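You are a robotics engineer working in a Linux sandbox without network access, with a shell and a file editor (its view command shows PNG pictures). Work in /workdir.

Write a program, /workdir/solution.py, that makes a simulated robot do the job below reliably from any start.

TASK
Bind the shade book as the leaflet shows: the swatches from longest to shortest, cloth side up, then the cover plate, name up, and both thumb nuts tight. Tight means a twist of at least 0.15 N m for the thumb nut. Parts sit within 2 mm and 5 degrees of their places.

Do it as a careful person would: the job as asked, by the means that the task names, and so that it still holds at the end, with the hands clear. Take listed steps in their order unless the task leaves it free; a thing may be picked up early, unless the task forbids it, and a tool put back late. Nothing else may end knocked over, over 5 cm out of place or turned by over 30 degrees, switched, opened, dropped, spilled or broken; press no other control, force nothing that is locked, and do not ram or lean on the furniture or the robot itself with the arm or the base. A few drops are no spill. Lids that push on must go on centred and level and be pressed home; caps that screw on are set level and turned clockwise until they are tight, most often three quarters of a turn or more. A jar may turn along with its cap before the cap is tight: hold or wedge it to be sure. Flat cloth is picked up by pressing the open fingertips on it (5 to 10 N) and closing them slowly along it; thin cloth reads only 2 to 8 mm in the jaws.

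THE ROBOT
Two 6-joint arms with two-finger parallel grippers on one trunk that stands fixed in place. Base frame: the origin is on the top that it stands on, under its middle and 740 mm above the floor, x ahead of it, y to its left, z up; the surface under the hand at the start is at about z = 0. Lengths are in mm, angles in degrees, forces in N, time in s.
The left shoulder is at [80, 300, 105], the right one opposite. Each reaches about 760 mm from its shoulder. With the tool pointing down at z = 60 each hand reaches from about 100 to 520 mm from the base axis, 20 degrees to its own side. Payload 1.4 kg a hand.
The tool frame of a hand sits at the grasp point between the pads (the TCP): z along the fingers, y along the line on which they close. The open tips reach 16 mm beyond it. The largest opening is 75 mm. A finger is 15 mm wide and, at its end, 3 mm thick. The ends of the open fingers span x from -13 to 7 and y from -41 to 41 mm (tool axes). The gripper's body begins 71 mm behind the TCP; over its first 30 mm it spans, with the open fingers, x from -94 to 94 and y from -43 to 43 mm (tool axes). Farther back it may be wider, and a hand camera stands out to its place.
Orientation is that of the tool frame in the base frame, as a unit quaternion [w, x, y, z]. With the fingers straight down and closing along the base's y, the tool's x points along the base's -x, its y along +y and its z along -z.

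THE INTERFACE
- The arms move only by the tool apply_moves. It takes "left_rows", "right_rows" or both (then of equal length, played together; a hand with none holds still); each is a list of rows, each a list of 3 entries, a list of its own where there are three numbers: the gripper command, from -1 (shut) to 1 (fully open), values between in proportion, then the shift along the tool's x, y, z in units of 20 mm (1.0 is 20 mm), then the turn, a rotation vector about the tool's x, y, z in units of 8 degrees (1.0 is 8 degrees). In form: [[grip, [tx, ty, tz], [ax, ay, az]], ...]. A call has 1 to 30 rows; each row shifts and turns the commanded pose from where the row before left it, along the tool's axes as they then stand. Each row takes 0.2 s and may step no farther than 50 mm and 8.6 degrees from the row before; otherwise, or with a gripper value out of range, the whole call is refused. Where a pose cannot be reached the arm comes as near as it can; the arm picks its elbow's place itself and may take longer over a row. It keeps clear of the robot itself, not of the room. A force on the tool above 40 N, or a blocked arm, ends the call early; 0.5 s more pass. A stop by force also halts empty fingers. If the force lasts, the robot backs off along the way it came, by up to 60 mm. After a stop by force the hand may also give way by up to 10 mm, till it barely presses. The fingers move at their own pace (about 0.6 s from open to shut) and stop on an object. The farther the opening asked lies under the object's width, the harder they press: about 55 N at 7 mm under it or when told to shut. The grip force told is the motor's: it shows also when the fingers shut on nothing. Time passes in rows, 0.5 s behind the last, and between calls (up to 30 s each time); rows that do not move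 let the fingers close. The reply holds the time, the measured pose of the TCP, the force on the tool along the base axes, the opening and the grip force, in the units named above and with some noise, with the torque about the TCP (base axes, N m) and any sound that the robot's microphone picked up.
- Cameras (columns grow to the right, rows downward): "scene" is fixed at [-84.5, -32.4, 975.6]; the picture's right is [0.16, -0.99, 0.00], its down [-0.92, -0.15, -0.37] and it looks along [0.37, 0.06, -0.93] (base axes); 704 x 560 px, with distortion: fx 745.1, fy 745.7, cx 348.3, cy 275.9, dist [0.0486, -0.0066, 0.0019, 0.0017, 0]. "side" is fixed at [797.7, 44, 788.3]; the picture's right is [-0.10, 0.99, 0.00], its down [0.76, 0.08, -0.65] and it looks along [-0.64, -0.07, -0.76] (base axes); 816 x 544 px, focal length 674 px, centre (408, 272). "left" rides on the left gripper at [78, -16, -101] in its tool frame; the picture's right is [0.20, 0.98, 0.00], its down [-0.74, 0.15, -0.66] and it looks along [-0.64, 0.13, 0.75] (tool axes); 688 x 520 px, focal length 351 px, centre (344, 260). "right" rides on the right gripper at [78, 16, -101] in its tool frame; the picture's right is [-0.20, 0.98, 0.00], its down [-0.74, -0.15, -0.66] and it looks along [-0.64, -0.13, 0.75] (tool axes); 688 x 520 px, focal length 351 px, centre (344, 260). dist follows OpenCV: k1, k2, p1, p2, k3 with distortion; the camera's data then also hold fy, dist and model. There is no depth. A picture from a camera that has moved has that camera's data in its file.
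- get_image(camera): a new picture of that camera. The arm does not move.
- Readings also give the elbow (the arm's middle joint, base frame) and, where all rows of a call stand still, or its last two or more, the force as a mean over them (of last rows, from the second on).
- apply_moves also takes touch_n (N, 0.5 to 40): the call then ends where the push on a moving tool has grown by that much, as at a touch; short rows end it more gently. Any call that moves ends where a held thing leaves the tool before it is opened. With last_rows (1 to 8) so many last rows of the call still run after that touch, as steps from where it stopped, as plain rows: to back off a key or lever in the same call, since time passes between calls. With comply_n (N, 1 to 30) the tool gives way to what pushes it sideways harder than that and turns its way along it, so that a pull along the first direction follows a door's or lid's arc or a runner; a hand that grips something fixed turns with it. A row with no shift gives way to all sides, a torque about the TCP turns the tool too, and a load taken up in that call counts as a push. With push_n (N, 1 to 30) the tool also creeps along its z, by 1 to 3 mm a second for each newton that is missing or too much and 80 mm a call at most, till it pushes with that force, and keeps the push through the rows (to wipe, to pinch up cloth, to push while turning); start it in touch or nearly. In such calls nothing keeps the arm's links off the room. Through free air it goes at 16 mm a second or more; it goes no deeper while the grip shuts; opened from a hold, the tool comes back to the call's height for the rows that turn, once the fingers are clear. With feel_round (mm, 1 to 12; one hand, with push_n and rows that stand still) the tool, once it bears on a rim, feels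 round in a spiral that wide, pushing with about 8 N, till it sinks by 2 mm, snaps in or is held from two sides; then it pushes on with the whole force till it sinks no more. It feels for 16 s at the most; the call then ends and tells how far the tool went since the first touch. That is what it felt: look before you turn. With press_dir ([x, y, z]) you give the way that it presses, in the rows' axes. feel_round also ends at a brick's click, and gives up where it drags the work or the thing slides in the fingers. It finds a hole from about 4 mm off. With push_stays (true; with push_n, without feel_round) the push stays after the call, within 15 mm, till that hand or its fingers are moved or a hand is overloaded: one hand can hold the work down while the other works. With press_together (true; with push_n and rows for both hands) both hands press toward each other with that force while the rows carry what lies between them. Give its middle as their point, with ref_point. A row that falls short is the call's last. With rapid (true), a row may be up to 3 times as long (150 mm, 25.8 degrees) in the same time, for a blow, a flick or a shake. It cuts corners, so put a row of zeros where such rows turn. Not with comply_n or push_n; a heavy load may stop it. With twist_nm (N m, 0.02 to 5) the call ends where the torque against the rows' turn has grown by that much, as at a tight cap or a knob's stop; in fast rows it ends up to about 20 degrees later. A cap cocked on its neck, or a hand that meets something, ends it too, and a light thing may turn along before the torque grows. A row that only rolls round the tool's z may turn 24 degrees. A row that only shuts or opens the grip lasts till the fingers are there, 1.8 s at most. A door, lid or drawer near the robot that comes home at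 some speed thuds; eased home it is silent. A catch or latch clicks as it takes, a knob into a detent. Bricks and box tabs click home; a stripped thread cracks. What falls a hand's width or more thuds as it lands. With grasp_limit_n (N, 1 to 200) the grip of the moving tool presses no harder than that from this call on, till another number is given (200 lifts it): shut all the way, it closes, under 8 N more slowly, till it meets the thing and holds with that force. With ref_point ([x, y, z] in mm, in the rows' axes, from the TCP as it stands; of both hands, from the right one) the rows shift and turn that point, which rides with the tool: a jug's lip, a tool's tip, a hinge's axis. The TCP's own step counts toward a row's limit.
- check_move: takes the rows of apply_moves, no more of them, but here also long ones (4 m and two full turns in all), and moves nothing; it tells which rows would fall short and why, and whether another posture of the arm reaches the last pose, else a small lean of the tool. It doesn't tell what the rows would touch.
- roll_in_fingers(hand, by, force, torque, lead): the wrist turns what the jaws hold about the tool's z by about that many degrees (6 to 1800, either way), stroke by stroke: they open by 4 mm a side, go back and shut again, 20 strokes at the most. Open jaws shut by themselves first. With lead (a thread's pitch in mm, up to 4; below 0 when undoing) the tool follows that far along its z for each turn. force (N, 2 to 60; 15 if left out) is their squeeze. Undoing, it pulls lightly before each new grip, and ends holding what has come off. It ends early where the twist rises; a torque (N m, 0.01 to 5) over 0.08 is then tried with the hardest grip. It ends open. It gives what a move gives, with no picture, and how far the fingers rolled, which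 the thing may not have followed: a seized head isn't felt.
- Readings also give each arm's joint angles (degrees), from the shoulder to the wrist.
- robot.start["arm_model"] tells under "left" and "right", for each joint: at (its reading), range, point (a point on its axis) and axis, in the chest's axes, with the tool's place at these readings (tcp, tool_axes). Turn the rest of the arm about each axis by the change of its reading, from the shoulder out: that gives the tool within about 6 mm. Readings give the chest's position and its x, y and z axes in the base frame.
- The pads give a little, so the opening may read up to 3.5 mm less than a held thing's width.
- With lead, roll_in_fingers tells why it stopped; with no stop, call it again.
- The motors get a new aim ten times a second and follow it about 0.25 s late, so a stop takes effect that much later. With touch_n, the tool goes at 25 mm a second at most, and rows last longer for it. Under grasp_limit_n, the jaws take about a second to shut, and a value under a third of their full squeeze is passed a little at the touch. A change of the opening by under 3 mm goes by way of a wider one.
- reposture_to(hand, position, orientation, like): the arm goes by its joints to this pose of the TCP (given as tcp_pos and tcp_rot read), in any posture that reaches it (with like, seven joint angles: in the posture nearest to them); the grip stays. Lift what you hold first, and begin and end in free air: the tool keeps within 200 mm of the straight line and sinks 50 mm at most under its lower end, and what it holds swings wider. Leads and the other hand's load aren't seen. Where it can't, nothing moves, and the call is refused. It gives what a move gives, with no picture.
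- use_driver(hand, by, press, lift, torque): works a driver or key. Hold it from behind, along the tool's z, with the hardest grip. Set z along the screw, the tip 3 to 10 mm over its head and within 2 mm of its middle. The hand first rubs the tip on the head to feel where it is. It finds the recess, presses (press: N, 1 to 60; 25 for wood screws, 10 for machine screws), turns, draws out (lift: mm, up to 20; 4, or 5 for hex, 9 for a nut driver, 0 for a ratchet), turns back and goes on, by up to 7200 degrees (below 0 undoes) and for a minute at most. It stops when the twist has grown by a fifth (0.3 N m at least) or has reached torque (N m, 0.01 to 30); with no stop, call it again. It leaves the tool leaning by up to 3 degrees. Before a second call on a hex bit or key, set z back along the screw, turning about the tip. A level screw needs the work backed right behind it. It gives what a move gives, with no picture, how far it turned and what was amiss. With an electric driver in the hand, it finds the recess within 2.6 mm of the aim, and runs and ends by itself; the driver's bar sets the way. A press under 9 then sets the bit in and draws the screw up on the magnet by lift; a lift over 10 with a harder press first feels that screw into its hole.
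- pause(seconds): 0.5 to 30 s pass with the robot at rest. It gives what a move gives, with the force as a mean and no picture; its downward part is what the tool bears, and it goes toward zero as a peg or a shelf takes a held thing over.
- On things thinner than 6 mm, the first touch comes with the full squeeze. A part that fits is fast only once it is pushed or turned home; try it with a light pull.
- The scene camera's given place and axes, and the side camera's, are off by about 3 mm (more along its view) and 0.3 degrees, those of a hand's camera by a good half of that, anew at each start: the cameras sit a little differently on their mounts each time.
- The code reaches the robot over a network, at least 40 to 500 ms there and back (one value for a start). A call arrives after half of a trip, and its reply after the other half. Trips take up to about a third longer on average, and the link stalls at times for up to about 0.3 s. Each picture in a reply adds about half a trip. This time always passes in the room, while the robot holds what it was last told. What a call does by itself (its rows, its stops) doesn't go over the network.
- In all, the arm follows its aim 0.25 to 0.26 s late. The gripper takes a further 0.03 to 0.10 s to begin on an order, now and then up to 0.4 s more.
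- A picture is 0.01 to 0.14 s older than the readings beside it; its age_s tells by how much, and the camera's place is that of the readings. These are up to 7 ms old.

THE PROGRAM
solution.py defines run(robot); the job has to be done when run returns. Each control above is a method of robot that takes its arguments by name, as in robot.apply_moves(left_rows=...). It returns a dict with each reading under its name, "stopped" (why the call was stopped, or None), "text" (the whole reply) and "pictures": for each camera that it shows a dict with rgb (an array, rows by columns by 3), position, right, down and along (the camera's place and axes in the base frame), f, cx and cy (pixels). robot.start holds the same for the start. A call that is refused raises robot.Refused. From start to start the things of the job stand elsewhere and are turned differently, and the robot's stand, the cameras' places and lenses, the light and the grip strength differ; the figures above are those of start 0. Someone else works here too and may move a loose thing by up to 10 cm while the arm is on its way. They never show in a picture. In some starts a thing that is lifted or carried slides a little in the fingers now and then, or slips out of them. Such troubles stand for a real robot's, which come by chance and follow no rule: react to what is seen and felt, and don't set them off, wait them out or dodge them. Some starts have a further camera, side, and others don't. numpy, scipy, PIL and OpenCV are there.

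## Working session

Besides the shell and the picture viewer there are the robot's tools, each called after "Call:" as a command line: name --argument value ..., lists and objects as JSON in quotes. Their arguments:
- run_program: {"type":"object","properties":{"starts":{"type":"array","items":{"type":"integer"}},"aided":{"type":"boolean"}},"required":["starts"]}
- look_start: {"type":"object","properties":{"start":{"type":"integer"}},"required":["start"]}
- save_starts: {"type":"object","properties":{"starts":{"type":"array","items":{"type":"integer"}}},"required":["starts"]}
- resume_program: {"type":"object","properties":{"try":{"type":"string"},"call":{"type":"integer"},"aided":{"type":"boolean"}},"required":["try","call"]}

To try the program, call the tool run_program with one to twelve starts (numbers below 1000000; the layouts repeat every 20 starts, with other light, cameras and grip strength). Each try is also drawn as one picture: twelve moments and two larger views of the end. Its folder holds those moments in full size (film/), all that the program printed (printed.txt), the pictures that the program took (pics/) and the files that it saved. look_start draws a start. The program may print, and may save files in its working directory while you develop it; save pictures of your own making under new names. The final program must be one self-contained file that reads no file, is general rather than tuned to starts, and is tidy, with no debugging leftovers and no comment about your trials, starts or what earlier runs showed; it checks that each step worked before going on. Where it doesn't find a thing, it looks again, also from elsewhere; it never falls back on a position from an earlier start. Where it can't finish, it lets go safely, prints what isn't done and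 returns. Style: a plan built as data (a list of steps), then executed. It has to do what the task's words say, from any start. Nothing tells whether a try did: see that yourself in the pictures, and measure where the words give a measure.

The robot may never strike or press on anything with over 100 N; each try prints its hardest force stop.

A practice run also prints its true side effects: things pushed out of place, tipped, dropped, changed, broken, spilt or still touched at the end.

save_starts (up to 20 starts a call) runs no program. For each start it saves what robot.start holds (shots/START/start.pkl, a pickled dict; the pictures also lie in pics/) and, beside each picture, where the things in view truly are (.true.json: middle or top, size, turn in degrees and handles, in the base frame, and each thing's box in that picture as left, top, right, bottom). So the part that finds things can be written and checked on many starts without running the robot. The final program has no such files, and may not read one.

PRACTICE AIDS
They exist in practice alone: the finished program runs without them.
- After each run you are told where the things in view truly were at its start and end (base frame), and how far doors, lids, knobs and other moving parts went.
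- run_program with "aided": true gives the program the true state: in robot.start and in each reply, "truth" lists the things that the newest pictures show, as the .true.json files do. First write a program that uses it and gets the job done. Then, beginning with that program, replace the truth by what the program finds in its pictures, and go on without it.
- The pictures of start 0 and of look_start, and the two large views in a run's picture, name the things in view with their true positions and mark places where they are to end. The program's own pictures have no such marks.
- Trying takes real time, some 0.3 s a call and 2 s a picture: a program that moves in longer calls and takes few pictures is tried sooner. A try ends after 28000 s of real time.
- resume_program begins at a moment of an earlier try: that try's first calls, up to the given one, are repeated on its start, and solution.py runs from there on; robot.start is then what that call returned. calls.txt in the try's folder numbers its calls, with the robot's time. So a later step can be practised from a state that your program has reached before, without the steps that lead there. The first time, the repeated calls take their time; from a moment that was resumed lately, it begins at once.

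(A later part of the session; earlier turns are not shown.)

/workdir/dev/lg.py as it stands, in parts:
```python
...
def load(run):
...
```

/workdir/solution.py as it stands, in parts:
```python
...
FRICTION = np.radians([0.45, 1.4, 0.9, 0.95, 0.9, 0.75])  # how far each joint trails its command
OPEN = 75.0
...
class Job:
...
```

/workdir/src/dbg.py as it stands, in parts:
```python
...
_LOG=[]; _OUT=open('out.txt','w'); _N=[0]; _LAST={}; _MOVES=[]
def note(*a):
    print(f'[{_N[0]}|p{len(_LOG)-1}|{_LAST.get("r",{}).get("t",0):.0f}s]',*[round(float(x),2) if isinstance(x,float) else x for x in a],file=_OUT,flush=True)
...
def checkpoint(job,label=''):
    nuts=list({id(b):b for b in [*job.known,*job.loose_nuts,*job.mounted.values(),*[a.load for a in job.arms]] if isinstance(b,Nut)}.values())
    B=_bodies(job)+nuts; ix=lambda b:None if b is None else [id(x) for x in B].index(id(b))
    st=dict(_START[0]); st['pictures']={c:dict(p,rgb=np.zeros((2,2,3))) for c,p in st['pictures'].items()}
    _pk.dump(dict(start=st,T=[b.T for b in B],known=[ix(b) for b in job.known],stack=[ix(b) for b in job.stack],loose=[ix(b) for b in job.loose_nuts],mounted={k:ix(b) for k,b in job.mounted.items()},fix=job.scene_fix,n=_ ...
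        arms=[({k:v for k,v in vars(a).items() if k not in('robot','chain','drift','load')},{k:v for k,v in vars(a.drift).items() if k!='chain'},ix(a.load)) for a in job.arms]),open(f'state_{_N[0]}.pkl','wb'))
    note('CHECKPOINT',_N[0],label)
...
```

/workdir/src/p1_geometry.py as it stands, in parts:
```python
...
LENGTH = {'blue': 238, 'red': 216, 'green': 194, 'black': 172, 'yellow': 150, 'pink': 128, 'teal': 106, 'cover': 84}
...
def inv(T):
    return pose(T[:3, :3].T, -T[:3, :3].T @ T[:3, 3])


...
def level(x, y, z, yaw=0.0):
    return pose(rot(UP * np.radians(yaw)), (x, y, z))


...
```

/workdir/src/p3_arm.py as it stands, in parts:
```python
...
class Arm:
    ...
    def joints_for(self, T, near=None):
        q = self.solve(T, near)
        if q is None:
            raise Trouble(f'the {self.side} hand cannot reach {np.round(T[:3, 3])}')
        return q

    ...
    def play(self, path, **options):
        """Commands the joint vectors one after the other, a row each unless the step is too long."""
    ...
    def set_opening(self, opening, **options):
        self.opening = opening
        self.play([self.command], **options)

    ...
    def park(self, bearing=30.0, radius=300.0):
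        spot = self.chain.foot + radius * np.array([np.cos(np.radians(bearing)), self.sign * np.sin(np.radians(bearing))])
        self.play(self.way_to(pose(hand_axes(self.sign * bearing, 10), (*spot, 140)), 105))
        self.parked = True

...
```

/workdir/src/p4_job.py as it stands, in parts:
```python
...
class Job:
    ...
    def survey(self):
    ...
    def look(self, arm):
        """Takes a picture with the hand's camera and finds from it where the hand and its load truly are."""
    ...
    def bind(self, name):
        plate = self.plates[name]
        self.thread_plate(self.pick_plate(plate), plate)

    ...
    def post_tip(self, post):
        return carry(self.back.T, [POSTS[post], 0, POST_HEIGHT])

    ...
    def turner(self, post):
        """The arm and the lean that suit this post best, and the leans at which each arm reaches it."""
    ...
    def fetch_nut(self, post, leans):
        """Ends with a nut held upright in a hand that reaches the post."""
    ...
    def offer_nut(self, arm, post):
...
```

```bash
cd /workdir; cat src/p4_job.py
```

```text
# ---------------------------------------------------------------- the job

TABLE = (40.0, 640.0, -560.0, 560.0)
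TRAVEL_HEIGHT = 98.0
NUT_PINCH = np.array([-0.5, 0.0, 10.5])  # where a nut's head sits between the pads
POSTS = {'far': HOLE_X, 'near': -HOLE_X}


def hand_outline(opening):
    """Points on the hand, in the tool's frame, and the room that each should keep."""
    points = []
    for z in (14.7, 11, 7, 2, -4, -10, -20, -30, -40, -52):
        thickness, far = np.interp(-z, (-14.7, 8, 52), (2.7, 7, 36)), -6.3 - 0.82 * (14.7 - z)
        points += [(x, side * (opening / 2 + y), z) for x in np.linspace(far, 6, 5) for y in (0, thickness) for side in (-1, 1)]
    points += [(x, y, z) for x, z in ((-94, -71), (-45, -71), (10, -71), (94, -88)) for y in (-43, 0, 43)]
    points = np.array(points)
    return points, np.interp(-points[:, 2], (-14.7, 0, 60), (1.2, 3, 9))


def pinching(point, heading, lean):
    R = hand_axes(heading, lean)
    return pose(R, point - R @ NUT_PINCH)


def lean_for(hold):
    """The lean at which the hand holds its load upright."""
    return float(np.degrees(np.arctan2(-hold[0, 2], -hold[2, 2])))


class Job:
    def __init__(self, robot):
        self.robot = robot
        self.arms = [Arm(robot, side, robot.start) for side in ('right', 'left')]
        self.board, self.back, self.posts = Board(), Back(), Posts()
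        self.plates = {name: Plate(name) for name in LENGTH}
        self.fixtures = Body('table and trunk', [], [], [[-300, -900, -50, 900, 900, 0], [-45, -45, 0, 45, 45, 900]])
        self.leaflet = Body('leaflet', [], [], [[0, -245, 0, 20, 245, 320]])
        self.known, self.stack, self.loose_nuts, self.mounted = [], [], [], {}
        self.scene_fix = np.eye(4)

    # -- looking

    def picture(self, camera):
        return View(self.robot.get_image(camera=camera)['pictures'][camera])

    def overview(self, bearing=30.0):
        """The scene camera's picture, with the arms out of the way."""
        for arm in self.arms:
            if not arm.parked or bearing != 30:
                arm.park(bearing)
        view = self.picture('scene')
        view.T = self.scene_fix @ view.T
        return view

    def lay_out(self, T):
        self.board.T = T
        self.back.T = self.posts.T = self.board.cradle()
        self.leaflet.T = T @ pose(rot([0, np.radians(28), 0]), (172, 0, -BOARD_TOP))
        for plate in self.plates.values():
            plate.T = self.board.risers(plate)

    def survey(self):
        view, plates = self.overview(), list(self.plates.values())
        best, found = 0.45, None
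        for T in candidates(view, self.back, TABLE, BOARD_TOP + BACK_THICKNESS, range(-88, 90, 4)):
            self.lay_out(T @ pose(t=(-CRADLE, 0, -BACK_THICKNESS)))
            things = (self.board, *plates)
            for reaches in ((10, 7, 4), (4, 3, 2)):
                share = Fit(view, things, things, {things: spread((6, 6, 4, 0.3, 0.3, 2))}, reaches).share()
            if share > best:
                best, found = share, self.board.T
        if found is None:
            raise Trouble('the board is not in sight')
        self.lay_out(level(*found[:2, 3], BOARD_TOP, yaw_of(found)))
        self.scene_fix = self.board.T @ inv(found) @ self.scene_fix
        view.T = self.board.T @ inv(found) @ view.T
        self.known = [self.board, self.back, self.posts]
        shares = Fit(view, [], plates, {view: spread((0.1, 0.1, 0.1, 0.01, 0.01, 0.01))}, (3, 2))
        self.known += [plate for plate in plates if shares.share(plate) > 0.55]
        note('survey', best, self.board.T[:3, 3], yaw_of(self.board.T), [round(shares.share(p), 2) for p in plates])

    def spot(self, view, plate):
        """Searches the whole picture for a plate."""
        best, found = 0.4, None
        for floor in (BOARD_TOP + RISER_HEIGHT, BOARD_TOP, 0, 40):
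            for T in candidates(view, plate, TABLE, floor + plate.thickness, range(0, 360, 6), count=4):
                plate.T = T
                fit = Fit(view, self.known, [plate], {plate: spread((4, 4, 3, 3, 3, 4))}, (6, 4, 3, 2))
                score = fit.total() / len(plate.edges) + 0.02 * np.cos(np.radians(yaw_of(plate.T) - yaw_of(self.back.T)))
                if score > best:
                    best, found = score, plate.T
        if found is not None:
            plate.T = found
            self.known.append(plate)
        return found is not None

    def find_plate(self, plate):
        if not any(self.spot(self.overview(bearing), plate) for bearing in (30, 50, 5)):
            raise Trouble(f'the {plate.name} plate is not in sight')

    def calibrate(self, arm, view):
        """Finds where the hand's camera sits from where it shows the fingertips."""
        tips, best = Fingertips(arm.gap), 0.55
        for offset in [(0, 0, 0), (0, 2.5, 0), (0, -2.5, 0), (2, 0, 2), (-2, 0, -2)]:
            tips.T = arm.reading @ pose(t=offset)
            share = Fit(view, [], [tips], {tips: spread((3, 3, 3, 0.01, 0.01, 0.01))}, (12, 8, 5, 3, 2)).share()
            if share > best:
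                best, arm.camera, arm.calibrated = share, inv(tips.T) @ view.T, share > 0.75

    def look(self, arm):
        """Takes a picture with the hand's camera and finds from it where the hand and its load truly are."""
        view = self.picture(arm.side)
        arm.reading = view.T @ inv(arm.nominal_camera)
        if not arm.calibrated and arm.gap > 60:
            self.calibrate(arm, view)
        doubt = arm.drift.arrive(arm.joints)
        view.T, view.pivot = arm.tool() @ arm.camera, arm.tool()[:3, 3]
        view.cover_gripper(arm.tool(), arm.gap)
        if arm.load:
            self.see_load(arm, view)
        guess, scenery = view.T, [body for body in self.known if body is not arm.load]
        fit = Fit(view, self.known, scenery, {view: doubt}, (8, 5, 3, 2))
        if not arm.located or (fit.share() < 0.45 and sum(fit.sought.values()) > 150):
            view.T = guess
            aim_by_colour(view, scenery)
            Fit(view, self.known, scenery, {view: spread((6, 6, 6, 3, 3, 3))}, (12, 8, 5))
            step, view.T = motion(guess, view.T, view.pivot), guess
            wider = Fit(view, self.known, scenery, {view: doubt}, (5, 3, 2), step)
            if wider.total() > max(90, fit.total()):
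                fit = wider
        view.sure = fit.share() > 0.45 and fit.total() > (20 if arm.located else 90)
        view.fit = fit
        if view.sure:
            arm.drift.learn(fit.step, np.linalg.inv(fit.information))
            arm.located = True
        view.T = arm.tool() @ arm.camera
        if arm.load:
            arm.load.T = arm.held()
        return view

    def see_load(self, arm, view):
        """Finds how the load lies in the fingers."""
        load, tool = arm.load, arm.tool()
        close = (0.4, 0.3, 0.4, 0.5, 1, 0.5) if isinstance(load, Nut) else (3, 1, 3, 3, 4, 2)
        trials = [(close, 0, 0)] + [((3, 1, 3, 3, 6, 2), dx, turn) for dx in (0, -7, 7) for turn in (0, -10, 10, -22, 22)]
        best, found = 0.0, None
        for sigmas, dx, turn in trials:
            load.T = moved(tool @ arm.hold, np.r_[tool[:3, 0] * dx, tool[:3, 1] * np.radians(turn)], carry(tool, NUT_PINCH))
            share = Fit(view, [], [load], {load: spread(sigmas, tool[:3, :3])}, (12, 8, 5, 3, 2)).share()
            if share > best:
                best, found = share, load.T
            if best > 0.75:
                break
        view.held = best
        if best < 0.45:
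            raise Trouble(f'the {load.name} is not seen in the fingers')
        load.T, arm.hold = found, inv(tool) @ found

    def refit_book(self, view):
        """The back has some play in its cradle: finds where it lies now."""
        book = (self.back, self.posts, *self.stack, *self.mounted.values())
        Fit(view, self.known, self.known, {view: spread((0.5, 0.5, 0.5, 0.1, 0.1, 0.1)),
                                           book: spread((0.7, 0.7, 0.01, 0.01, 0.01, 0.25))}, (4, 3, 2))
        note('book', (inv(self.board.cradle()) @ self.back.T)[:3, 3], yaw_of(self.back.T) - yaw_of(self.board.T))

    # -- both kinds of parts

    def clear_for(self, arm):
        for other in self.arms:
            if other is not arm and not other.parked:
                other.park()

    def miss(self, arm, goal, span):
        """How far the load will be from the goal once it is lowered to it: x, y, and the turn as a length."""
        T = arm.lowered(arm.held()[2, 3] - goal[2, 3]) @ arm.held()
        return np.r_[goal[:2, 3] - T[:2, 3], np.radians((yaw_of(goal) - yaw_of(T) + 180) % 360 - 180) * span]

    def trim(self, arm, goal, span):
        """Brings the load over the goal by small steps of the wrist."""
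        for _ in range(6):
            error = self.miss(arm, goal, span)
            if np.hypot(*error[:2]) + abs(error[2]) < 0.35:
                return
            T, J, _ = arm.chain.forward(arm.joints)
            lever = (T @ arm.hold)[:3, 3] - T[:3, 3]
            J = np.vstack([(J[:3] + np.cross(J[3:].T, lever).T)[:2], J[5] * (span or 100)])[:, 3:]
            arm.nudge(np.r_[0, 0, 0, np.linalg.solve(J.T @ J + 100 * np.eye(3), J.T @ error)])

    def align(self, arm, goal, span):
        """Hovers with the load over the goal, so that lowering it takes it there."""
        for _ in range(6):
            view = self.look(arm)
            error, height = self.miss(arm, goal, span), arm.held()[2, 3] - goal[2, 3]
            off = np.hypot(*error[:2]) + abs(error[2])
            note('hover', error, height, np.degrees(rotvec(arm.held()[:3, :3])))
            if not view.sure:
                raise Trouble('the board is not seen from over the posts')
            if off > 5 or tilt_of(arm.lowered(height) @ arm.held()) > 3 or height < 2:
                arm.settle(inv(arm.lowered(14)) @ goal @ inv(arm.hold))
                continue
            self.trim(arm, goal, span)
            if off < 1.2:
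                return

    # -- plates

    def seat(self, plate):
        """Where the plate belongs."""
        below = list(self.plates.values())[:list(self.plates).index(plate.name)]
        return raised(self.back.T, sum(p.thickness for p in below) + plate.thickness)

    def plate_grasp(self, plate):
        options = []
        for arm in self.arms:
            for lean in range(14, 37, 2):
                depth = 14.8 * np.cos(np.radians(lean)) + 5.5 * np.sin(np.radians(lean))
                hold = pose(hand_axes(0, lean), (-8, 0, depth - plate.thickness - 3.5))
                poses = [plate.T @ hold, raised(plate.T @ hold, 70), self.seat(plate) @ hold, raised(self.back.T @ hold, 70)]
                joints = [arm.solve(T) for T in poses]
                if all(q is not None and q[2] > np.radians(48) and arm.self_room(q) > 5 for q in joints):
                    options.append((lean - 0.05 * arm.sign * (plate.T[1, 3] - self.back.T[1, 3]), arm, hold))
                    break
        if not options:
            raise Trouble(f'no hand reaches both the {plate.name} plate and the posts')
        return min(options, key=lambda o: o[0])[1:]

    def pick_plate(self, plate):
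        if plate not in self.known:
            self.find_plate(plate)
        arm, hold = self.plate_grasp(plate)
        self.clear_for(arm)
        arm.opening = OPEN
        height = 26 if arm.located else 55
        arm.travel(raised(plate.T @ hold, height), TRAVEL_HEIGHT)
        for _ in range(3):
            view = self.look(arm)
            if Fit(view, self.known, [plate], {plate: spread((3, 3, 1.5, 1, 1, 2))}, (8, 5, 3, 2)).share() < 0.5:
                self.known.remove(plate)
                raise Trouble(f'the {plate.name} plate is not where it was')
            off = (plate.T @ hold - arm.tool())[:3, 3]
            if np.hypot(*off[:2]) < 5 and off[2] > -36:
                break
            arm.settle(raised(plate.T @ hold, 26))
        arm.glide(plate.T @ hold, 6)
        arm.hold = inv(arm.tool()) @ plate.T
        arm.set_opening(0)
        if not 50 < arm.gap < 59:
            self.known.remove(plate)
            raise Trouble(f'the fingers missed the {plate.name} plate')
        arm.load, arm.hold[1, 3] = plate, 0
        return arm

    def thread_plate(self, arm, plate):
        meet = raised(self.back.T, POST_HEIGHT + plate.thickness - 1)
        arm.travel(raised(meet, 16) @ inv(arm.hold), TRAVEL_HEIGHT)
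        self.align(arm, meet, HOLE_X)
        arm.lower(arm.held()[2, 3] - meet[2, 3] + 11)
        for width in (0.8, 1.6, 2.6, None):
            note('in', (inv(meet) @ arm.held())[:3, 3], np.degrees(rotvec(arm.held()[:3, :3])))
            if arm.held()[2, 3] < meet[2, 3] - 4:
                break
            if not width:
                raise Trouble(f'the {plate.name} plate did not go on the posts')
            arm.scrub(width)
        arm.glide(raised(self.seat(plate), 3) @ inv(arm.hold), 5)
        note('down', (inv(self.seat(plate)) @ arm.held())[:3, 3], np.degrees(rotvec(arm.held()[:3, :3])))
        arm.load = None
        arm.set_opening(OPEN)
        arm.glide(raised(arm.tool(), TRAVEL_HEIGHT - arm.tool()[2, 3]), 14)
        plate.T = self.seat(plate)
        view = self.look(arm)
        share = Fit(view, self.known, [plate], {plate: spread((3, 3, 3, 2, 2, 2))}, (8, 5, 3, 2)).share()
        off = (inv(self.seat(plate)) @ plate.T)[:3, 3]
        note('placed', share, off, np.degrees(rotvec(plate.T[:3, :3])))
        if share < 0.5 or np.hypot(*off[:2]) > 3 or off[2] > 2.5:
            self.known.remove(plate)
            raise Trouble(f'the {plate.name} plate does not lie in its place')
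        plate.T = self.seat(plate)
        self.stack.append(plate)
        self.refit_book(view)

    def bind(self, name):
        plate = self.plates[name]
        self.thread_plate(self.pick_plate(plate), plate)

    # -- nuts

    def post_tip(self, post):
        return carry(self.back.T, [POSTS[post], 0, POST_HEIGHT])

    def nut_rays(self, view):
        """The rays to those brass patches that may be loose nuts, with the places that they point at."""
        yellow, found = self.plates['yellow'], []
        for ray, area in brass_blobs(view):
            point = on_ray(view.eye, ray, NUT_BOTTOM)
            point = on_ray(view.eye, ray, floor_under(point, [self.board, self.back, *self.stack]) + NUT_BOTTOM)
            size = area * (np.linalg.norm(point - view.eye) / view.f[0]) ** 2
            on_yellow = on_ray(view.eye, ray, yellow.T[2, 3] + 0.2)[None]
            if (120 < size < 1400 and TABLE[0] < point[0] < TABLE[1] and TABLE[2] < point[1] < TABLE[3]
                    and not hidden(point[None], view.eye, [self.leaflet])[0] and room(on_yellow, [yellow])[0] > 1
                    and all(np.linalg.norm(np.cross(self.post_tip(post) - view.eye, ray)) > 14 for post in POSTS)):
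                found.append((ray, point, size))
        return found

    def find_nuts(self):
        self.known = [body for body in self.known if body not in self.loose_nuts]
        self.loose_nuts = []
        for bearing in (30, 50, 5):
            for _, point, size in sorted(self.nut_rays(self.overview(bearing)), key=lambda f: abs(f[2] - 520)):
                note('nut spot', point, size)
                if len(self.loose_nuts) + len(self.mounted) < 2:
                    self.loose_nuts.append(Nut())
                    self.loose_nuts[-1].T = level(*point)
            if self.loose_nuts:
                return
        raise Trouble('no loose nut is in sight')

    def hand_room(self, tool, opening, but=None):
        points, margins = hand_outline(opening)
        around = [body for body in (*self.known, *self.loose_nuts, self.fixtures, self.leaflet) if body is not but]
        return (room(carry(tool, points), around) - margins).min()

    def sweep(self, arm, post, lean):
        """The headings between which the hand can turn a nut on this post."""
        tip = self.post_tip(post)
        bearing, ends = bearing_of(tip[:2] - arm.chain.foot), []
        for sign in (1, -1):
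            q, end = None, None
            for turn in range(0, 100, 10):
                q = arm.solve(pinching(tip + UP * 14, bearing + sign * turn, lean), q)
                if q is None or q[2] < np.radians(42):
                    break
                end = bearing + sign * turn
            if end is None:
                return None
            ends.append(end)
        return ends

    def turner(self, post):
        """The arm and the lean that suit this post best, and the leans at which each arm reaches it."""
        options, leans = [], {arm: [] for arm in self.arms}
        for arm in self.arms:
            for lean in (15, 20, 25, 30):
                ends = self.sweep(arm, post, lean)
                if ends:
                    options.append((ends[0] - ends[1] - lean, arm, lean))
                    leans[arm].append(lean)
        if not options:
            raise Trouble(f'no hand reaches the {post} post')
        note('turner', post, [(round(o[0] + o[2]), o[1].side, o[2]) for o in options])
        return (*max(options, key=lambda o: o[0])[1:], leans)

    def nut_grasp(self, nut, leans):
        """The best way to take the nut: the arm, the tool's pose, the opening, and whether it can go straight to the post."""
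        point, axis, tilt, options = nut.T[:3, 3], nut.T[:3, 2], tilt_of(nut.T), []
        for arm in self.arms:
            bearing = bearing_of(point[:2] - arm.chain.foot)
            flat = abs(tilt - 90) > 78
            for heading in bearing + np.arange(-105, 106, 15) if flat else bearing_of(axis) + np.array([0, 180]):
                for lean in range(-35, 36, 5):
                    tool = pinching(point, heading, lean)
                    left = max(0.0, abs(lean_for(inv(tool) @ nut.T)) - 35)
                    direct = tilt < 12 and lean in leans[arm]
                    cost = (0 if direct else 100) + 4 * left + 0.5 * abs(lean - 5) + 0.1 * abs((heading - bearing + 180) % 360 - 180)
                    if np.linalg.norm(point[:2] - arm.chain.foot) < 560 and (left < 30 or left < tilt - 60):
                        options.append((cost, arm, tool, direct))
        ranked = []
        for cost, arm, tool, direct in sorted(options, key=lambda o: o[0]):
            if len(ranked) > 5 and cost > sorted(r[0] for r in ranked)[5]:
                break
            for opening in (44, 35):
                free = self.hand_room(raised(tool, 1), opening, nut)
                joints = [arm.solve(raised(tool, dz)) for dz in (0, 30, TRAVEL_HEIGHT - tool[2, 3])] if free > 0 else [None]
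                if all(q is not None and q[2] > np.radians(42) for q in joints):
                    own = min(arm.self_room(q) for q in joints)
                    if own > -6:
                        ranked.append((cost + 44 - opening + 10 * max(0, 2 - free) + 6 * max(0, 18 - own), arm, tool, opening, direct))
                    break
        for cost, arm, tool, opening, direct in sorted(ranked, key=lambda r: r[0])[:12]:
            self.clear_for(arm)
            if arm.reaches(arm.way_to(tool, TRAVEL_HEIGHT)):
                note('grasp', cost, arm.side, tool[:3, 3], lean_for(inv(tool)), yaw_of(tool) + 180, opening, direct, tilt)
                return arm, tool, opening, direct
        raise Trouble('no hand can get at the nut')

    def see_nut(self, arm, nut):
        view = self.look(arm)
        rays = [(np.linalg.norm(point - nut.T[:3, 3]), ray) for ray, point, _ in self.nut_rays(view)]
        if not rays or fit_nut(view, nut, min(rays, key=lambda r: r[0])[1], self.known) < 0.55:
            self.loose_nuts = []
            raise Trouble('the nut is not where it was')
        note('nut', nut.T[:3, 3], tilt_of(nut.T), bearing_of(nut.T[:3, 2]))

    def pick_nut(self, nut, leans):
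        for _ in range(4):
            arm, tool, arm.opening, direct = self.nut_grasp(nut, leans)
            planned = nut.T
            arm.travel(raised(tool, 30), max(tool[2, 3] + 30, TRAVEL_HEIGHT * (np.linalg.norm((tool - arm.tool())[:2, 3]) > 30)))
            self.see_nut(arm, nut)
            if angle(planned[:3, 2], nut.T[:3, 2]) < 12 and np.linalg.norm((nut.T - planned)[:3, 3]) < 5:
                break
        tool[:3, 3] += (nut.T - planned)[:3, 3]
        arm.glide(tool, 6)
        arm.hold = inv(arm.tool()) @ nut.T
        arm.set_opening(0)
        if not 20 < arm.gap < 28:
            self.loose_nuts = []
            raise Trouble('the fingers missed the nut')
        arm.hold = pose(hand_axes(0, lean_for(arm.hold)).T, arm.hold[:3, 3] * [1, 0, 1])
        arm.load = nut
        self.loose_nuts.remove(nut)
        self.known.append(nut)
        self.look(arm)
        return arm, direct

    def set_down(self, arm, nut):
        """Stands the nut on a free spot of the board, where either hand can take it."""
        lean = np.clip(lean_for(arm.hold), -35, 35)
        around = [body for body in (*self.known, *self.loose_nuts) if body is not nut]
        spots = carry(self.board.T, [(x, y, 16) for x in range(-120, 121, 15) for y in range(-285, 286, 15)])
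        ring = [34 * np.array([np.cos(a), np.sin(a), -0.3]) for a in np.arange(16) * np.pi / 8]
        spots = [p for p in spots if room(p + np.vstack([ring, np.multiply(ring, [0.5, 0.5, 1])]), around).min() > 4]
        for spot in sorted(spots, key=lambda p: max(abs(np.linalg.norm(p[:2] - a.chain.foot) - 300) for a in self.arms)):
            for turn in (0, -40, 40, -80, 80):
                tool = pose(hand_axes(bearing_of(spot[:2] - arm.chain.foot) + turn, lean))
                tool[:3, 3] = spot * [1, 1, 0] + UP * (BOARD_TOP + Nut.rest(tilt_of(tool @ arm.hold))) - (tool @ arm.hold)[:3, 3]
                joints = [arm.solve(raised(tool, dz)) for dz in (0, TRAVEL_HEIGHT - tool[2, 3])]
                if (all(q is not None and q[2] > np.radians(45) and arm.self_room(q) > 20 for q in joints)
                        and self.hand_room(raised(tool, 3), 44, nut) > 0):
                    arm.travel(raised(tool, 22), TRAVEL_HEIGHT)
                    self.look(arm)
                    tool[2, 3] += BOARD_TOP + Nut.rest(tilt_of(tool @ arm.hold)) - (tool @ arm.hold)[2, 3]
                    arm.glide(raised(tool, -2.5), 5)
                    note('set down', arm.held()[:3, 3], tilt_of(arm.held()))
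                    nut.T, arm.load = level(*arm.held()[:2, 3], BOARD_TOP + NUT_BOTTOM), None
                    self.known.remove(nut)
                    self.loose_nuts.append(nut)
                    arm.set_opening(44)
                    arm.glide(raised(arm.tool(), 32), 8)
                    return self.see_nut(arm, nut)
        raise Trouble('there is no free spot for the nut')

    def fetch_nut(self, post, leans):
        """Ends with a nut held upright in a hand that reaches the post."""
        if not self.loose_nuts:
            self.find_nuts()
        nut = self.loose_nuts[0]
        for _ in range(5):
            arm, direct = self.pick_nut(nut, leans)
            if direct:
                return arm
            self.set_down(arm, nut)
        raise Trouble('the nut does not come to stand upright')

    def offer_nut(self, arm, post):
        tip = self.post_tip(post)
        meet = level(*tip + UP * (NUT_BOTTOM - 1), bearing_of(tip[:2] - arm.chain.foot))
        arm.hold = pose(hand_axes(0, lean_for(arm.hold)).T, arm.hold[:3, 3])
        arm.travel(raised(meet, 16) @ inv(arm.hold), TRAVEL_HEIGHT + 8)
        self.align(arm, meet, 0)
        arm.lower(arm.held()[2, 3] - meet[2, 3] + 8)
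        note('nut in', (inv(meet) @ arm.held())[:3, 3], tilt_of(arm.held()))
        return meet
```

```bash
cd /workdir; cat src/dbg.py; cat dev/build.sh; cat dev/e5.py; cat dev/lg.py; cat dev/off.py; cat dev/view.py; cat dev/u7.py; ls runs; ls runs/*7*
```

```text
# ---- dev only
import pickle as _pk, traceback as _tb, time as _time
np.set_printoptions(precision=2, suppress=True, linewidth=200)
_LOG=[]; _OUT=open('out.txt','w'); _N=[0]; _LAST={}; _MOVES=[]
def note(*a):
    print(f'[{_N[0]}|p{len(_LOG)-1}|{_LAST.get("r",{}).get("t",0):.0f}s]',*[round(float(x),2) if isinstance(x,float) else x for x in a],file=_OUT,flush=True)
class _Spy:
    def __init__(s,r): s.r=r; s.Refused=r.Refused; s.start=r.start
    def __getattr__(s,n):
        f=getattr(s.r,n)
        def g(**k):
            o=f(**k); _N[0]+=1
            if n=='get_image':
                p=dict(o['pictures'][k['camera']],rgb=None); _LOG.append(dict(tag=str(_N[0]),cam=k['camera'],pic=p,truth=o.get('truth'),r=_LAST.get('r')))
            elif 'left_tcp_pos' in o:
                _LAST['r']={a:b for a,b in o.items() if a not in('pictures','text','truth')}
                _MOVES.append((_N[0],n,k,_LAST['r']))
                if o.get('stopped'): note('STOP',n,o['stopped'])
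                extra=[l for l in o['text'].split('\n') if not l.startswith(('left','right','chest','t:','stopped','truth'))]
                if extra: note('TEXT',extra)
            elif 'short' in o.get('text',''): note('CHECK',o['text'][-150:])
            return o
        return g
_look=Job.look
def _look2(self,arm,*a,**k):
    _cur=len(_LOG)
    try: v=_look(self,arm,*a,**k)
    finally:
        if len(_LOG)>_cur: _LOG[-1].update(T=arm.tool()@arm.camera,bodies=[(b.name,b.T.copy()) for b in self.known],tool=arm.tool(),load=arm.load.name if arm.load else None,hold=arm.hold.copy(),camera=arm.camera,gap=arm.gap)
    f=v.fit; sd=np.sqrt(np.diag(np.linalg.inv(f.information)))[:3]
    note('  look',arm.side[0],'' if v.sure else 'UNSURE',arm.tool()[:3,3].round(1),'d',f.step[:3].round(1),np.degrees(f.step[3:]).round(1),'sd',sd.round(2),' '.join(f'{b.name[:3]}{f.matched[b]:.0f}/{n}' for b,n in f.sought.items() if n>8),
         *(['held',v.held,inv(arm.hold)[:3,3].round(1) if not isinstance(arm.load,Nut) else arm.hold[:3,3].round(1),round(lean_for(arm.hold),1),'gap',arm.gap] if arm.load else []))
    return v
Job.look=_look2
def _bodies(job): return [job.board,job.back,job.posts,job.leaflet,*job.plates.values()]
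def checkpoint(job,label=''):
    nuts=list({id(b):b for b in [*job.known,*job.loose_nuts,*job.mounted.values(),*[a.load for a in job.arms]] if isinstance(b,Nut)}.values())
    B=_bodies(job)+nuts; ix=lambda b:None if b is None else [id(x) for x in B].index(id(b))
    st=dict(_START[0]); st['pictures']={c:dict(p,rgb=np.zeros((2,2,3))) for c,p in st['pictures'].items()}
    _pk.dump(dict(start=st,T=[b.T for b in B],known=[ix(b) for b in job.known],stack=[ix(b) for b in job.stack],loose=[ix(b) for b in job.loose_nuts],mounted={k:ix(b) for k,b in job.mounted.items()},fix=job.scene_fix,n=_N[0],
        arms=[({k:v for k,v in vars(a).items() if k not in('robot','chain','drift','load')},{k:v for k,v in vars(a.drift).items() if k!='chain'},ix(a.load)) for a in job.arms]),open(f'state_{_N[0]}.pkl','wb'))
    note('CHECKPOINT',_N[0],label)
def restore(robot,path):
    S=_pk.load(open(path,'rb')); robot.start=_START[0]=S['start']; job=Job(robot); B=_bodies(job); B+=[Nut() for _ in S['T'][len(B):]]; _N[0]=S['n']
    for b,T in zip(B,S['T']): b.T=T
    job.known,job.stack,job.loose_nuts=([B[i] for i in S[k]] for k in('known','stack','loose')); job.mounted={k:B[i] for k,i in S['mounted'].items()}; job.scene_fix=S['fix']
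    for a,(v,d,l) in zip(job.arms,S['arms']): vars(a).update(v); vars(a.drift).update(d); a.load=None if l is None else B[l]
    return job
_run=run; _START=[None]
def run(robot):
    t=_time.time(); _START[0]=robot.start
    try: _run(_Spy(robot))
    except Exception: _tb.print_exc(file=_OUT); print('CRASH',_tb.format_exc()[-200:])
    note('real',_time.time()-t,'cpu',_time.process_time())
    _pk.dump((_MOVES,_LOG),open('log.pkl','wb'))
#!/bin/bash
cd /workdir/src; cat p[0-9]_*.py $1 dbg.py > ../solution.py; python3 -c "import ast;ast.parse(open('../solution.py').read())"


def run(robot):
    job = Job(robot)
    job.survey()
    r = robot.get_image(camera='side')
    f = lambda t: t['things'] if isinstance(t, dict) else list(t or [])
    truth = f(_LOG[0]['truth']) + f(r.get('truth')) + f(robot.start.get('truth'))
    things = [t for t in (truth if isinstance(truth, list) else truth['things'])]
    note(things)
    board = [t for t in things if 'board' in t['name']][0]
    G = job.board.T @ inv(level(*board['centre'][:2], 11))
    nuts = []
    for t in things:
        if 'nut' in t['name'] and all(np.linalg.norm(np.subtract(t['centre'], n['centre'])) > 5 for n in nuts):
            nuts.append(t)
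    note('G', G)
    arm = job.arms[0]
    if len([n for n in nuts if n['tilt'] < 5]) == 2:
        plate = job.plates['blue']
        job.thread_plate(job.pick_plate(plate), plate)
        for x, y, z in ((60, -190, 50), (-20, -170, 60), (70, -60, 80)):
            arm.travel(pose(hand_axes(10, 15), carry(job.board.T, [x, y, z])), 100)
            job.look(arm, wide=True)
    for t in nuts:
        c = carry(G, t['centre'])
        d = c[:2] - arm.chain.foot
        bearing = np.degrees(np.arctan2(d[1], d[0]))
        for h, turn, lean in ((70, 0, 0), (30, 0, 0), (30, 60, 10), (30, -60, 10)):
            try:
                arm.opening = 50
                arm.travel(pose(hand_axes(bearing + turn, lean), c + UP * (h + 10)), 60 if h == 30 else 100)
                job.look(arm, wide=True)
                note('nut', c, t['tilt'], h, turn, lean)
            except Trouble as e:
                note('skip', c, h, turn, e)
    t = max(nuts, key=lambda t: t['centre'][0])
    if t['tilt'] < 5:
        c = carry(G, t['centre'])
        d = c[:2] - arm.chain.foot
        bearing = np.degrees(np.arctan2(d[1], d[0]))
        R = hand_axes(bearing, 18)
        tool = pose(R, c + UP * 2 - R @ [0, 0, 9])
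        arm.travel(raised(tool, 22), 60)
        job.look(arm, wide=True)
        arm.settle(raised(tool, 22))
        job.look(arm)
        arm.glide(tool, 5)
        job.look(arm)
        hold = inv(arm.tool()) @ level(*c, bearing)
        hold[1, 3] = 0
        arm.set_opening(0)
        note('gap', arm.gap(), hold)
        job.look(arm)
        post = carry(job.back.T, [-HOLE_X, 0, POST_HEIGHT])
        d = post[:2] - arm.chain.foot
        bearing = np.degrees(np.arctan2(d[1], d[0]))
        goal = level(*(post + UP * 7), bearing)
        arm.travel(raised(goal, 20) @ inv(hold), 90)
        job.look(arm, wide=True)
        arm.settle(raised(goal, 14) @ inv(hold))
        job.look(arm)
        arm.lower(8)
        job.look(arm)
        arm.hold = hold
        job.trim(arm, goal, 0.0)
        job.look(arm)
        job.trim(arm, goal, 0.0)
        note('miss', job.miss(arm, goal, 0.0))
        arm.lower(14)
        job.look(arm)
        note('nut at', (inv(goal) @ arm.tool() @ hold)[:3, 3])
        for k in range(4):
            z = (arm.tool() @ hold)[2, 3]
            for a0, a1, opening in ((0 if k == 0 else 45, -45, 0), (-45, 45, 36)):
                arm.set_opening(opening)
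                q, path = arm.joints(), []
                for a in np.linspace(a0, a1, 13):
                    q = arm.joints_for(level(*goal[:2, 3], z - (1 if opening == 0 else 0), bearing + a) @ inv(hold), q)
                    path.append(q)
                path = np.array(path)
                lead = FRICTION * np.clip(np.gradient(path, axis=0) / np.radians(0.15), -1, 1)
                arm.play(list(path + lead))
                note('stroke', opening, arm.gap(), (inv(goal) @ arm.tool() @ hold)[:3, 3], yaw_of(arm.tool() @ hold) - bearing, arm.reply['right_ft_force'], arm.reply['right_ft_torque'])
                job.look(arm)
import pickle,json,time,sys,glob,os
import cv2, numpy as np
from view import mont
np.set_printoptions(precision=2,suppress=True,linewidth=220)
def load(run):
    d=f'/workdir/runs/{run}'; _,L=pickle.load(open(d+'/log.pkl','rb'))
    F=sorted(f for f in glob.glob(d+'/pics/*.png'))
    for l in L: l['file']=None
    F=sorted((f for f in F if not os.path.basename(f).startswith('000')),key=lambda f:int(os.path.basename(f).split('_')[0]))
    F=F[len(F)-len(L):] if len(F)>len(L) else F
    for l,f in zip(L,F):
        assert l['cam'] in os.path.basename(f),(l['tag'],f); l['file']=f
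    return L
def img(l): return cv2.imread(l['file'])[...,::-1].copy()
def pic(l): return dict(l['pic'],rgb=img(l))
if __name__=='__main__':
    L=load(sys.argv[1]); idx=eval(sys.argv[2]); cols=int(sys.argv[3]); sc=float(sys.argv[4]) if len(sys.argv)>4 else 1
    crop=eval(sys.argv[5]) if len(sys.argv)>5 else (0,9999,0,9999)
    ims=[]
    for i in idx:
        im=img(L[i])[crop[0]:crop[1],crop[2]:crop[3]].copy(); cv2.putText(im,f"p{i}",(2,12),0,.45,(255,0,255),1); ims.append(im)
    mont(ims,cols,'/workdir/pics/v.png',sc)
from lg import *
exec(''.join(open(f).read() for f in sorted(glob.glob('/workdir/src/p[0-9]_*.py'))))
def note(*a): print(*[round(float(x),2) if isinstance(x,float) else x for x in a])
def overlay(v,bodies,used,k=1):
    im=cv2.resize(v.rgb.astype(np.uint8),None,fx=k,fy=k,interpolation=cv2.INTER_CUBIC)
    for b in used:
        E=visible_edges(v,b,bodies)
        if len(E):
            U,N,W=find_edges(v,b,E,3); u=v.project(carry(b.T,E[:,:3])); r=np.abs(((u-U)*N).sum(1))
            for p,w,rr in zip(u,W,r): cv2.circle(im,tuple(((p+.5)*k-.5).round().astype(int).tolist()),1,(0,255,0) if w>.2 and rr<1.1 else (255,0,0),-1)
    return im
import sys,pickle,cv2,numpy as np
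def mont(ims,cols,out,scale=1):
    ims=[cv2.resize(i,None,fx=scale,fy=scale,interpolation=cv2.INTER_CUBIC if scale>1 else cv2.INTER_AREA) for i in ims]
    H=max(i.shape[0] for i in ims);W=max(i.shape[1] for i in ims)
    ims=[np.pad(i,((0,H-i.shape[0]),(0,W-i.shape[1]),(0,0))) for i in ims]
    while len(ims)%cols: ims.append(ims[0]*0)
    cv2.imwrite(out,np.vstack([np.hstack(ims[i:i+cols]) for i in range(0,len(ims),cols)])[...,::-1])
if __name__=='__main__':
    st,L=pickle.load(open(f'../runs/{sys.argv[1]}/log.pkl','rb'))
    idx=eval(sys.argv[2]); cols=int(sys.argv[3]); sc=float(sys.argv[4]) if len(sys.argv)>4 else 1
    crop=eval(sys.argv[5]) if len(sys.argv)>5 else (0,9999,0,9999)
    ims=[]
    for i in idx:
        im=L[i]['pic']['rgb'][crop[0]:crop[1],crop[2]:crop[3]].copy(); cv2.putText(im,f"{i} {L[i]['tag']}",(2,12),0,.4,(255,255,0),1); ims.append(im)
    mont(ims,cols,'../pics/v.png',sc)
from off import *
class R:
    def get_image(s,camera): return s.start
Arm.park=lambda s,b=0:None
for s in eval(sys.argv[1]):
    r=R(); r.start=pickle.load(open(f'../shots/{s}/start.pkl','rb')); j=Job(r); t=time.time(); j.survey()
    T=json.load(open(f'../shots/{s}/pics/000_scene.true.json'))['things']
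    B=level(*[x for x in T if 'board' in x['name']][0]['centre'][:2],11); G=B@inv(j.board.T)
    print(s,round(time.time()-t,1),(j.board.T-B)[:2,3],[(carry(G,p).round(),round(z)) for _,p,z in j.nut_rays(j.overview())],[x['centre'] for x in T if 'nut' in x['name']])
002_start7
003_start1
004_start0
004_start4
005_start4
006_start4
007_start4
008_start0
008_start19
008_start4
009_start4
runs/002_start7:
pics

runs/007_start4:
calls.txt
film.png
log.pkl
out.txt
printed.txt
solution.py
```

View /workdir/start0/pics/000_scene.png

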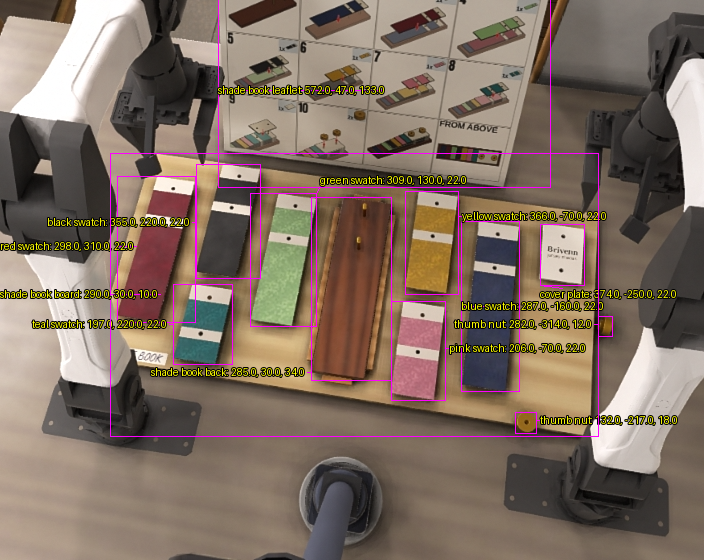

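```bash
cd /workdir/dev; cat > e7.py <<'EOF'


def tnut():
    t = _LOG[-1].get('truth') or []
    t = t['things'] if isinstance(t, dict) else t
    return [{k: v for k, v in x.items() if k not in ('box', 'size')} for x in t if 'nut' in x['name']]


def stroke(job, arm, post, z, a0, a1, **options):
    tip = job.post_tip(post)
    q, path = arm.joints, []
    for a in np.linspace(a0, a1, int(abs(a1 - a0) / 7.5) + 2):
        q = arm.joints_for(level(*tip[:2], z, a) @ inv(arm.hold), q)
        path.append(q)
    path = np.array(path)
    lead = FRICTION * np.clip(np.gradient(path, axis=0) / np.radians(0.15), -1, 1)
    arm.play(list(path + lead), **options)


def recover(job):
    for arm in job.arms:
        if not arm.parked:
            if arm.load:
                if arm.load in job.known: job.known.remove(arm.load)
                arm.load = None
            arm.set_opening(OPEN)
            arm.park()


def run(robot):
    job = Job(robot)
    job.survey()
    for name in LENGTH:
        for attempt in range(3):
            try:
                job.bind(name)
                break
            except Trouble as e:
                note('TROUBLE', name, e)
                if any(a.load for a in job.arms):
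                    return
                recover(job)
        else:
            return
        checkpoint(job, name)
    arm, lean, leans = job.turner('far')
    arm = job.fetch_nut('far', leans)
    checkpoint(job, 'nut held')
    meet = job.offer_nut(arm, 'far')
    checkpoint(job, 'nut offered')
    job.look(arm)
    note(tnut(), job.post_tip('far'))
EOF
./build.sh ../dev/e7.py; python3 -c "
import json;d=json.load(open('/workdir/shots/4/pics/000_scene.true.json'));print([t for t in d['things'] if 'nut' in t['name']])"
```

```text
[{'name': 'thumb nut', 'centre': [182.0, -365.0, 7.0], 'size': [25.0, 25.0, 14.0], 'yaw': -58.0, 'tilt': 0, 'foot_top_z': [0.0, 14.0], 'box': [529, 198, 544, 213]}, {'name': 'thumb nut', 'centre': [279.0, -370.0, 7.0], 'size': [25.0, 25.0, 14.0], 'yaw': -141.0, 'tilt': 0, 'foot_top_z': [0.0, 14.0], 'box': [494, 158, 509, 173]}]
```

Call:
run_program --starts '[24,21,22]' --aided true

```text
start 24: the program ran to its end; ended at 134 s after 74 calls; force stops 0; side effects: none; picture: runs/010_start24/film.png
truly, at the start (base frame, mm): blue swatch middle [337.0, -210.0, 22.0], turned -90.0 degrees; red swatch middle [348.0, 260.0, 22.0], turned -90.0 degrees; green swatch middle [359.0, 80.0, 22.0], turned -90.0 degrees; black swatch middle [405.0, 170.0, 22.0], turned -90.0 degrees; yellow swatch middle [416.0, -120.0, 22.0], turned -90.0 degrees; pink swatch middle [256.0, -120.0, 22.0], turned -90.0 degrees; teal swatch middle [247.0, 170.0, 22.0], turned -90.0 degrees; cover plate middle [424.0, -300.0, 22.0], turned -90.0 degrees; thumb nut middle [182.0, -365.0, 7.0], turned -58.0 degrees; thumb nut middle [279.0, -370.0, 7.0], turned -141.0 degrees; shade book back middle [335.0, -20.0, 34.0], turned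 -90.0 degrees; shade book board middle [340.0, -20.0, 10.0], turned -90.0 degrees; shade book leaflet middle [623.0, -19.0, 133.0], turned -90.0 degrees
truly, at the end (base frame, mm): blue swatch middle [338.0, -20.0, 25.0], turned -90.0 degrees; red swatch middle [348.0, -20.0, 28.0], turned -90.0 degrees; green swatch middle [360.0, -19.0, 31.0], turned -90.0 degrees; black swatch middle [405.0, 170.0, 22.0], turned -90.0 degrees; yellow swatch middle [416.0, -120.0, 22.0], turned -90.0 degrees; pink swatch middle [256.0, -120.0, 22.0], turned -90.0 degrees; teal swatch middle [247.0, 170.0, 22.0], turned -90.0 degrees; cover plate middle [424.0, -300.0, 22.0], turned -90.0 degrees; thumb nut middle [182.0, -365.0, 7.0], turned -58.0 degrees; thumb nut middle [279.0, -370.0, 7.0], turned -141.0 degrees; shade book back middle [335.0, -20.0, 34.0], turned -90.0 degrees; shade book board middle [340.0, -20.0, 10.0], turned -90.0 degrees; shade book leaflet middle [623.0, -19.0, 133.0], turned -90.0 degrees
CRASH ~~~~~~^^^^^^
  File "solution.py", line 689, in joints_for
    raise Trouble(f'the {self.side} hand cannot reach {np.round(T[:3, 3])}')
<run_path>.Trouble: the left hand cannot reach [416. -27. 105.]

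start 21: the program ran to its end; ended at 162 s after 85 calls; force stops 0; side effects: swatch black is still touched; picture: runs/010_start21/film.png
truly, at the start (base frame, mm): blue swatch middle [287.0, -210.0, 22.0], turned -90.0 degrees; red swatch middle [298.0, 260.0, 22.0], turned -90.0 degrees; green swatch middle [309.0, 80.0, 22.0], turned -90.0 degrees; black swatch middle [355.0, 170.0, 22.0], turned -90.0 degrees; yellow swatch middle [366.0, -120.0, 22.0], turned -90.0 degrees; pink swatch middle [206.0, -120.0, 22.0], turned -90.0 degrees; teal swatch middle [197.0, 170.0, 22.0], turned -90.0 degrees; cover plate middle [374.0, -300.0, 22.0], turned -90.0 degrees; thumb nut middle [270.0, -364.0, 7.0], turned 61.0 degrees; thumb nut middle [184.0, -398.0, 7.0], turned 85.0 degrees; shade book leaflet middle [568.0, -44.0, 133.0], turned -91.0 degrees; shade book back middle [285.0, -20.0, 34.0], turned -90.0 degrees; shade book board middle [290.0, -20.0, 10.0], turned -90.0 degrees
truly, at the end (base frame, mm): blue swatch middle [287.0, -21.0, 25.0], turned -90.0 degrees; red swatch middle [298.0, -20.0, 28.0], turned -90.0 degrees; green swatch middle [309.0, -20.0, 30.0], turned -90.0 degrees; black swatch middle [323.0, -23.0, 60.0], turned -90.0 degrees; yellow swatch middle [366.0, -120.0, 22.0], turned -90.0 degrees; pink swatch middle [206.0, -120.0, 22.0], turned -90.0 degrees; teal swatch middle [197.0, 170.0, 22.0], turned -90.0 degrees; cover plate middle [374.0, -300.0, 22.0], turned -90.0 degrees; thumb nut middle [270.0, -364.0, 7.0], turned 61.0 degrees; thumb nut middle [184.0, -398.0, 7.0], turned 85.0 degrees; shade book back middle [285.0, -20.0, 34.0], turned -90.0 degrees; shade book board middle [290.0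, -20.0, 10.0], turned -90.0 degrees; shade book leaflet middle [568.0, -44.0, 133.0], turned -91.0 degrees

start 22: the program ran to its end; ended at 353 s after 181 calls; force stops 0; side effects: shade nut1 is still touched; picture: runs/010_start22/film.png
truly, at the start (base frame, mm): blue swatch middle [337.0, -110.0, 22.0], turned -90.0 degrees; red swatch middle [348.0, 360.0, 22.0], turned -90.0 degrees; green swatch middle [359.0, 180.0, 22.0], turned -90.0 degrees; black swatch middle [405.0, 270.0, 22.0], turned -90.0 degrees; yellow swatch middle [416.0, -20.0, 22.0], turned -90.0 degrees; pink swatch middle [256.0, -20.0, 22.0], turned -90.0 degrees; teal swatch middle [247.0, 270.0, 22.0], turned -90.0 degrees; cover plate middle [424.0, -200.0, 22.0], turned -90.0 degrees; thumb nut middle [401.0, -294.0, 7.0], turned 12.0 degrees; thumb nut middle [254.0, -276.0, 7.0], turned -8.0 degrees; shade book back middle [335.0, 80.0, 34.0], turned -90.0 degrees; shade book board middle [340.0, 80.0, 10.0], turned -90.0 degrees; shade book leaflet middle [623.0, 84.0, 133.0], turned -90.0 degrees
truly, at the end (base frame, mm): blue swatch middle [338.0, 80.0, 24.0], turned -90.0 degrees; red swatch middle [348.0, 80.0, 27.0], turned -90.0 degrees; green swatch middle [360.0, 80.0, 30.0], turned -90.0 degrees; black swatch middle [370.0, 80.0, 33.0], turned -90.0 degrees; yellow swatch middle [382.0, 80.0, 36.0], turned -90.0 degrees; pink swatch middle [393.0, 80.0, 39.0], turned -90.0 degrees; teal swatch middle [404.0, 80.0, 42.0], turned -90.0 degrees; cover plate middle [414.0, 79.0, 46.0], turned -90.0 degrees; thumb nut middle [401.0, -294.0, 7.0], turned 12.0 degrees; thumb nut middle [254.0, -276.0, 7.0], turned -9.0 degrees; shade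 book back middle [335.0, 80.0, 34.0], turned -90.0 degrees; shade book board middle [340.0, 80.0, 10.0], turned -90.0 degrees
CRASH ^^^^^^^^^^^
  File "solution.py", line 689, in joints_for
    raise Trouble(f'the {self.side} hand cannot reach {np.round(T[:3, 3])}')
<run_path>.Trouble: the right hand cannot reach [442.  71. 106.]
```

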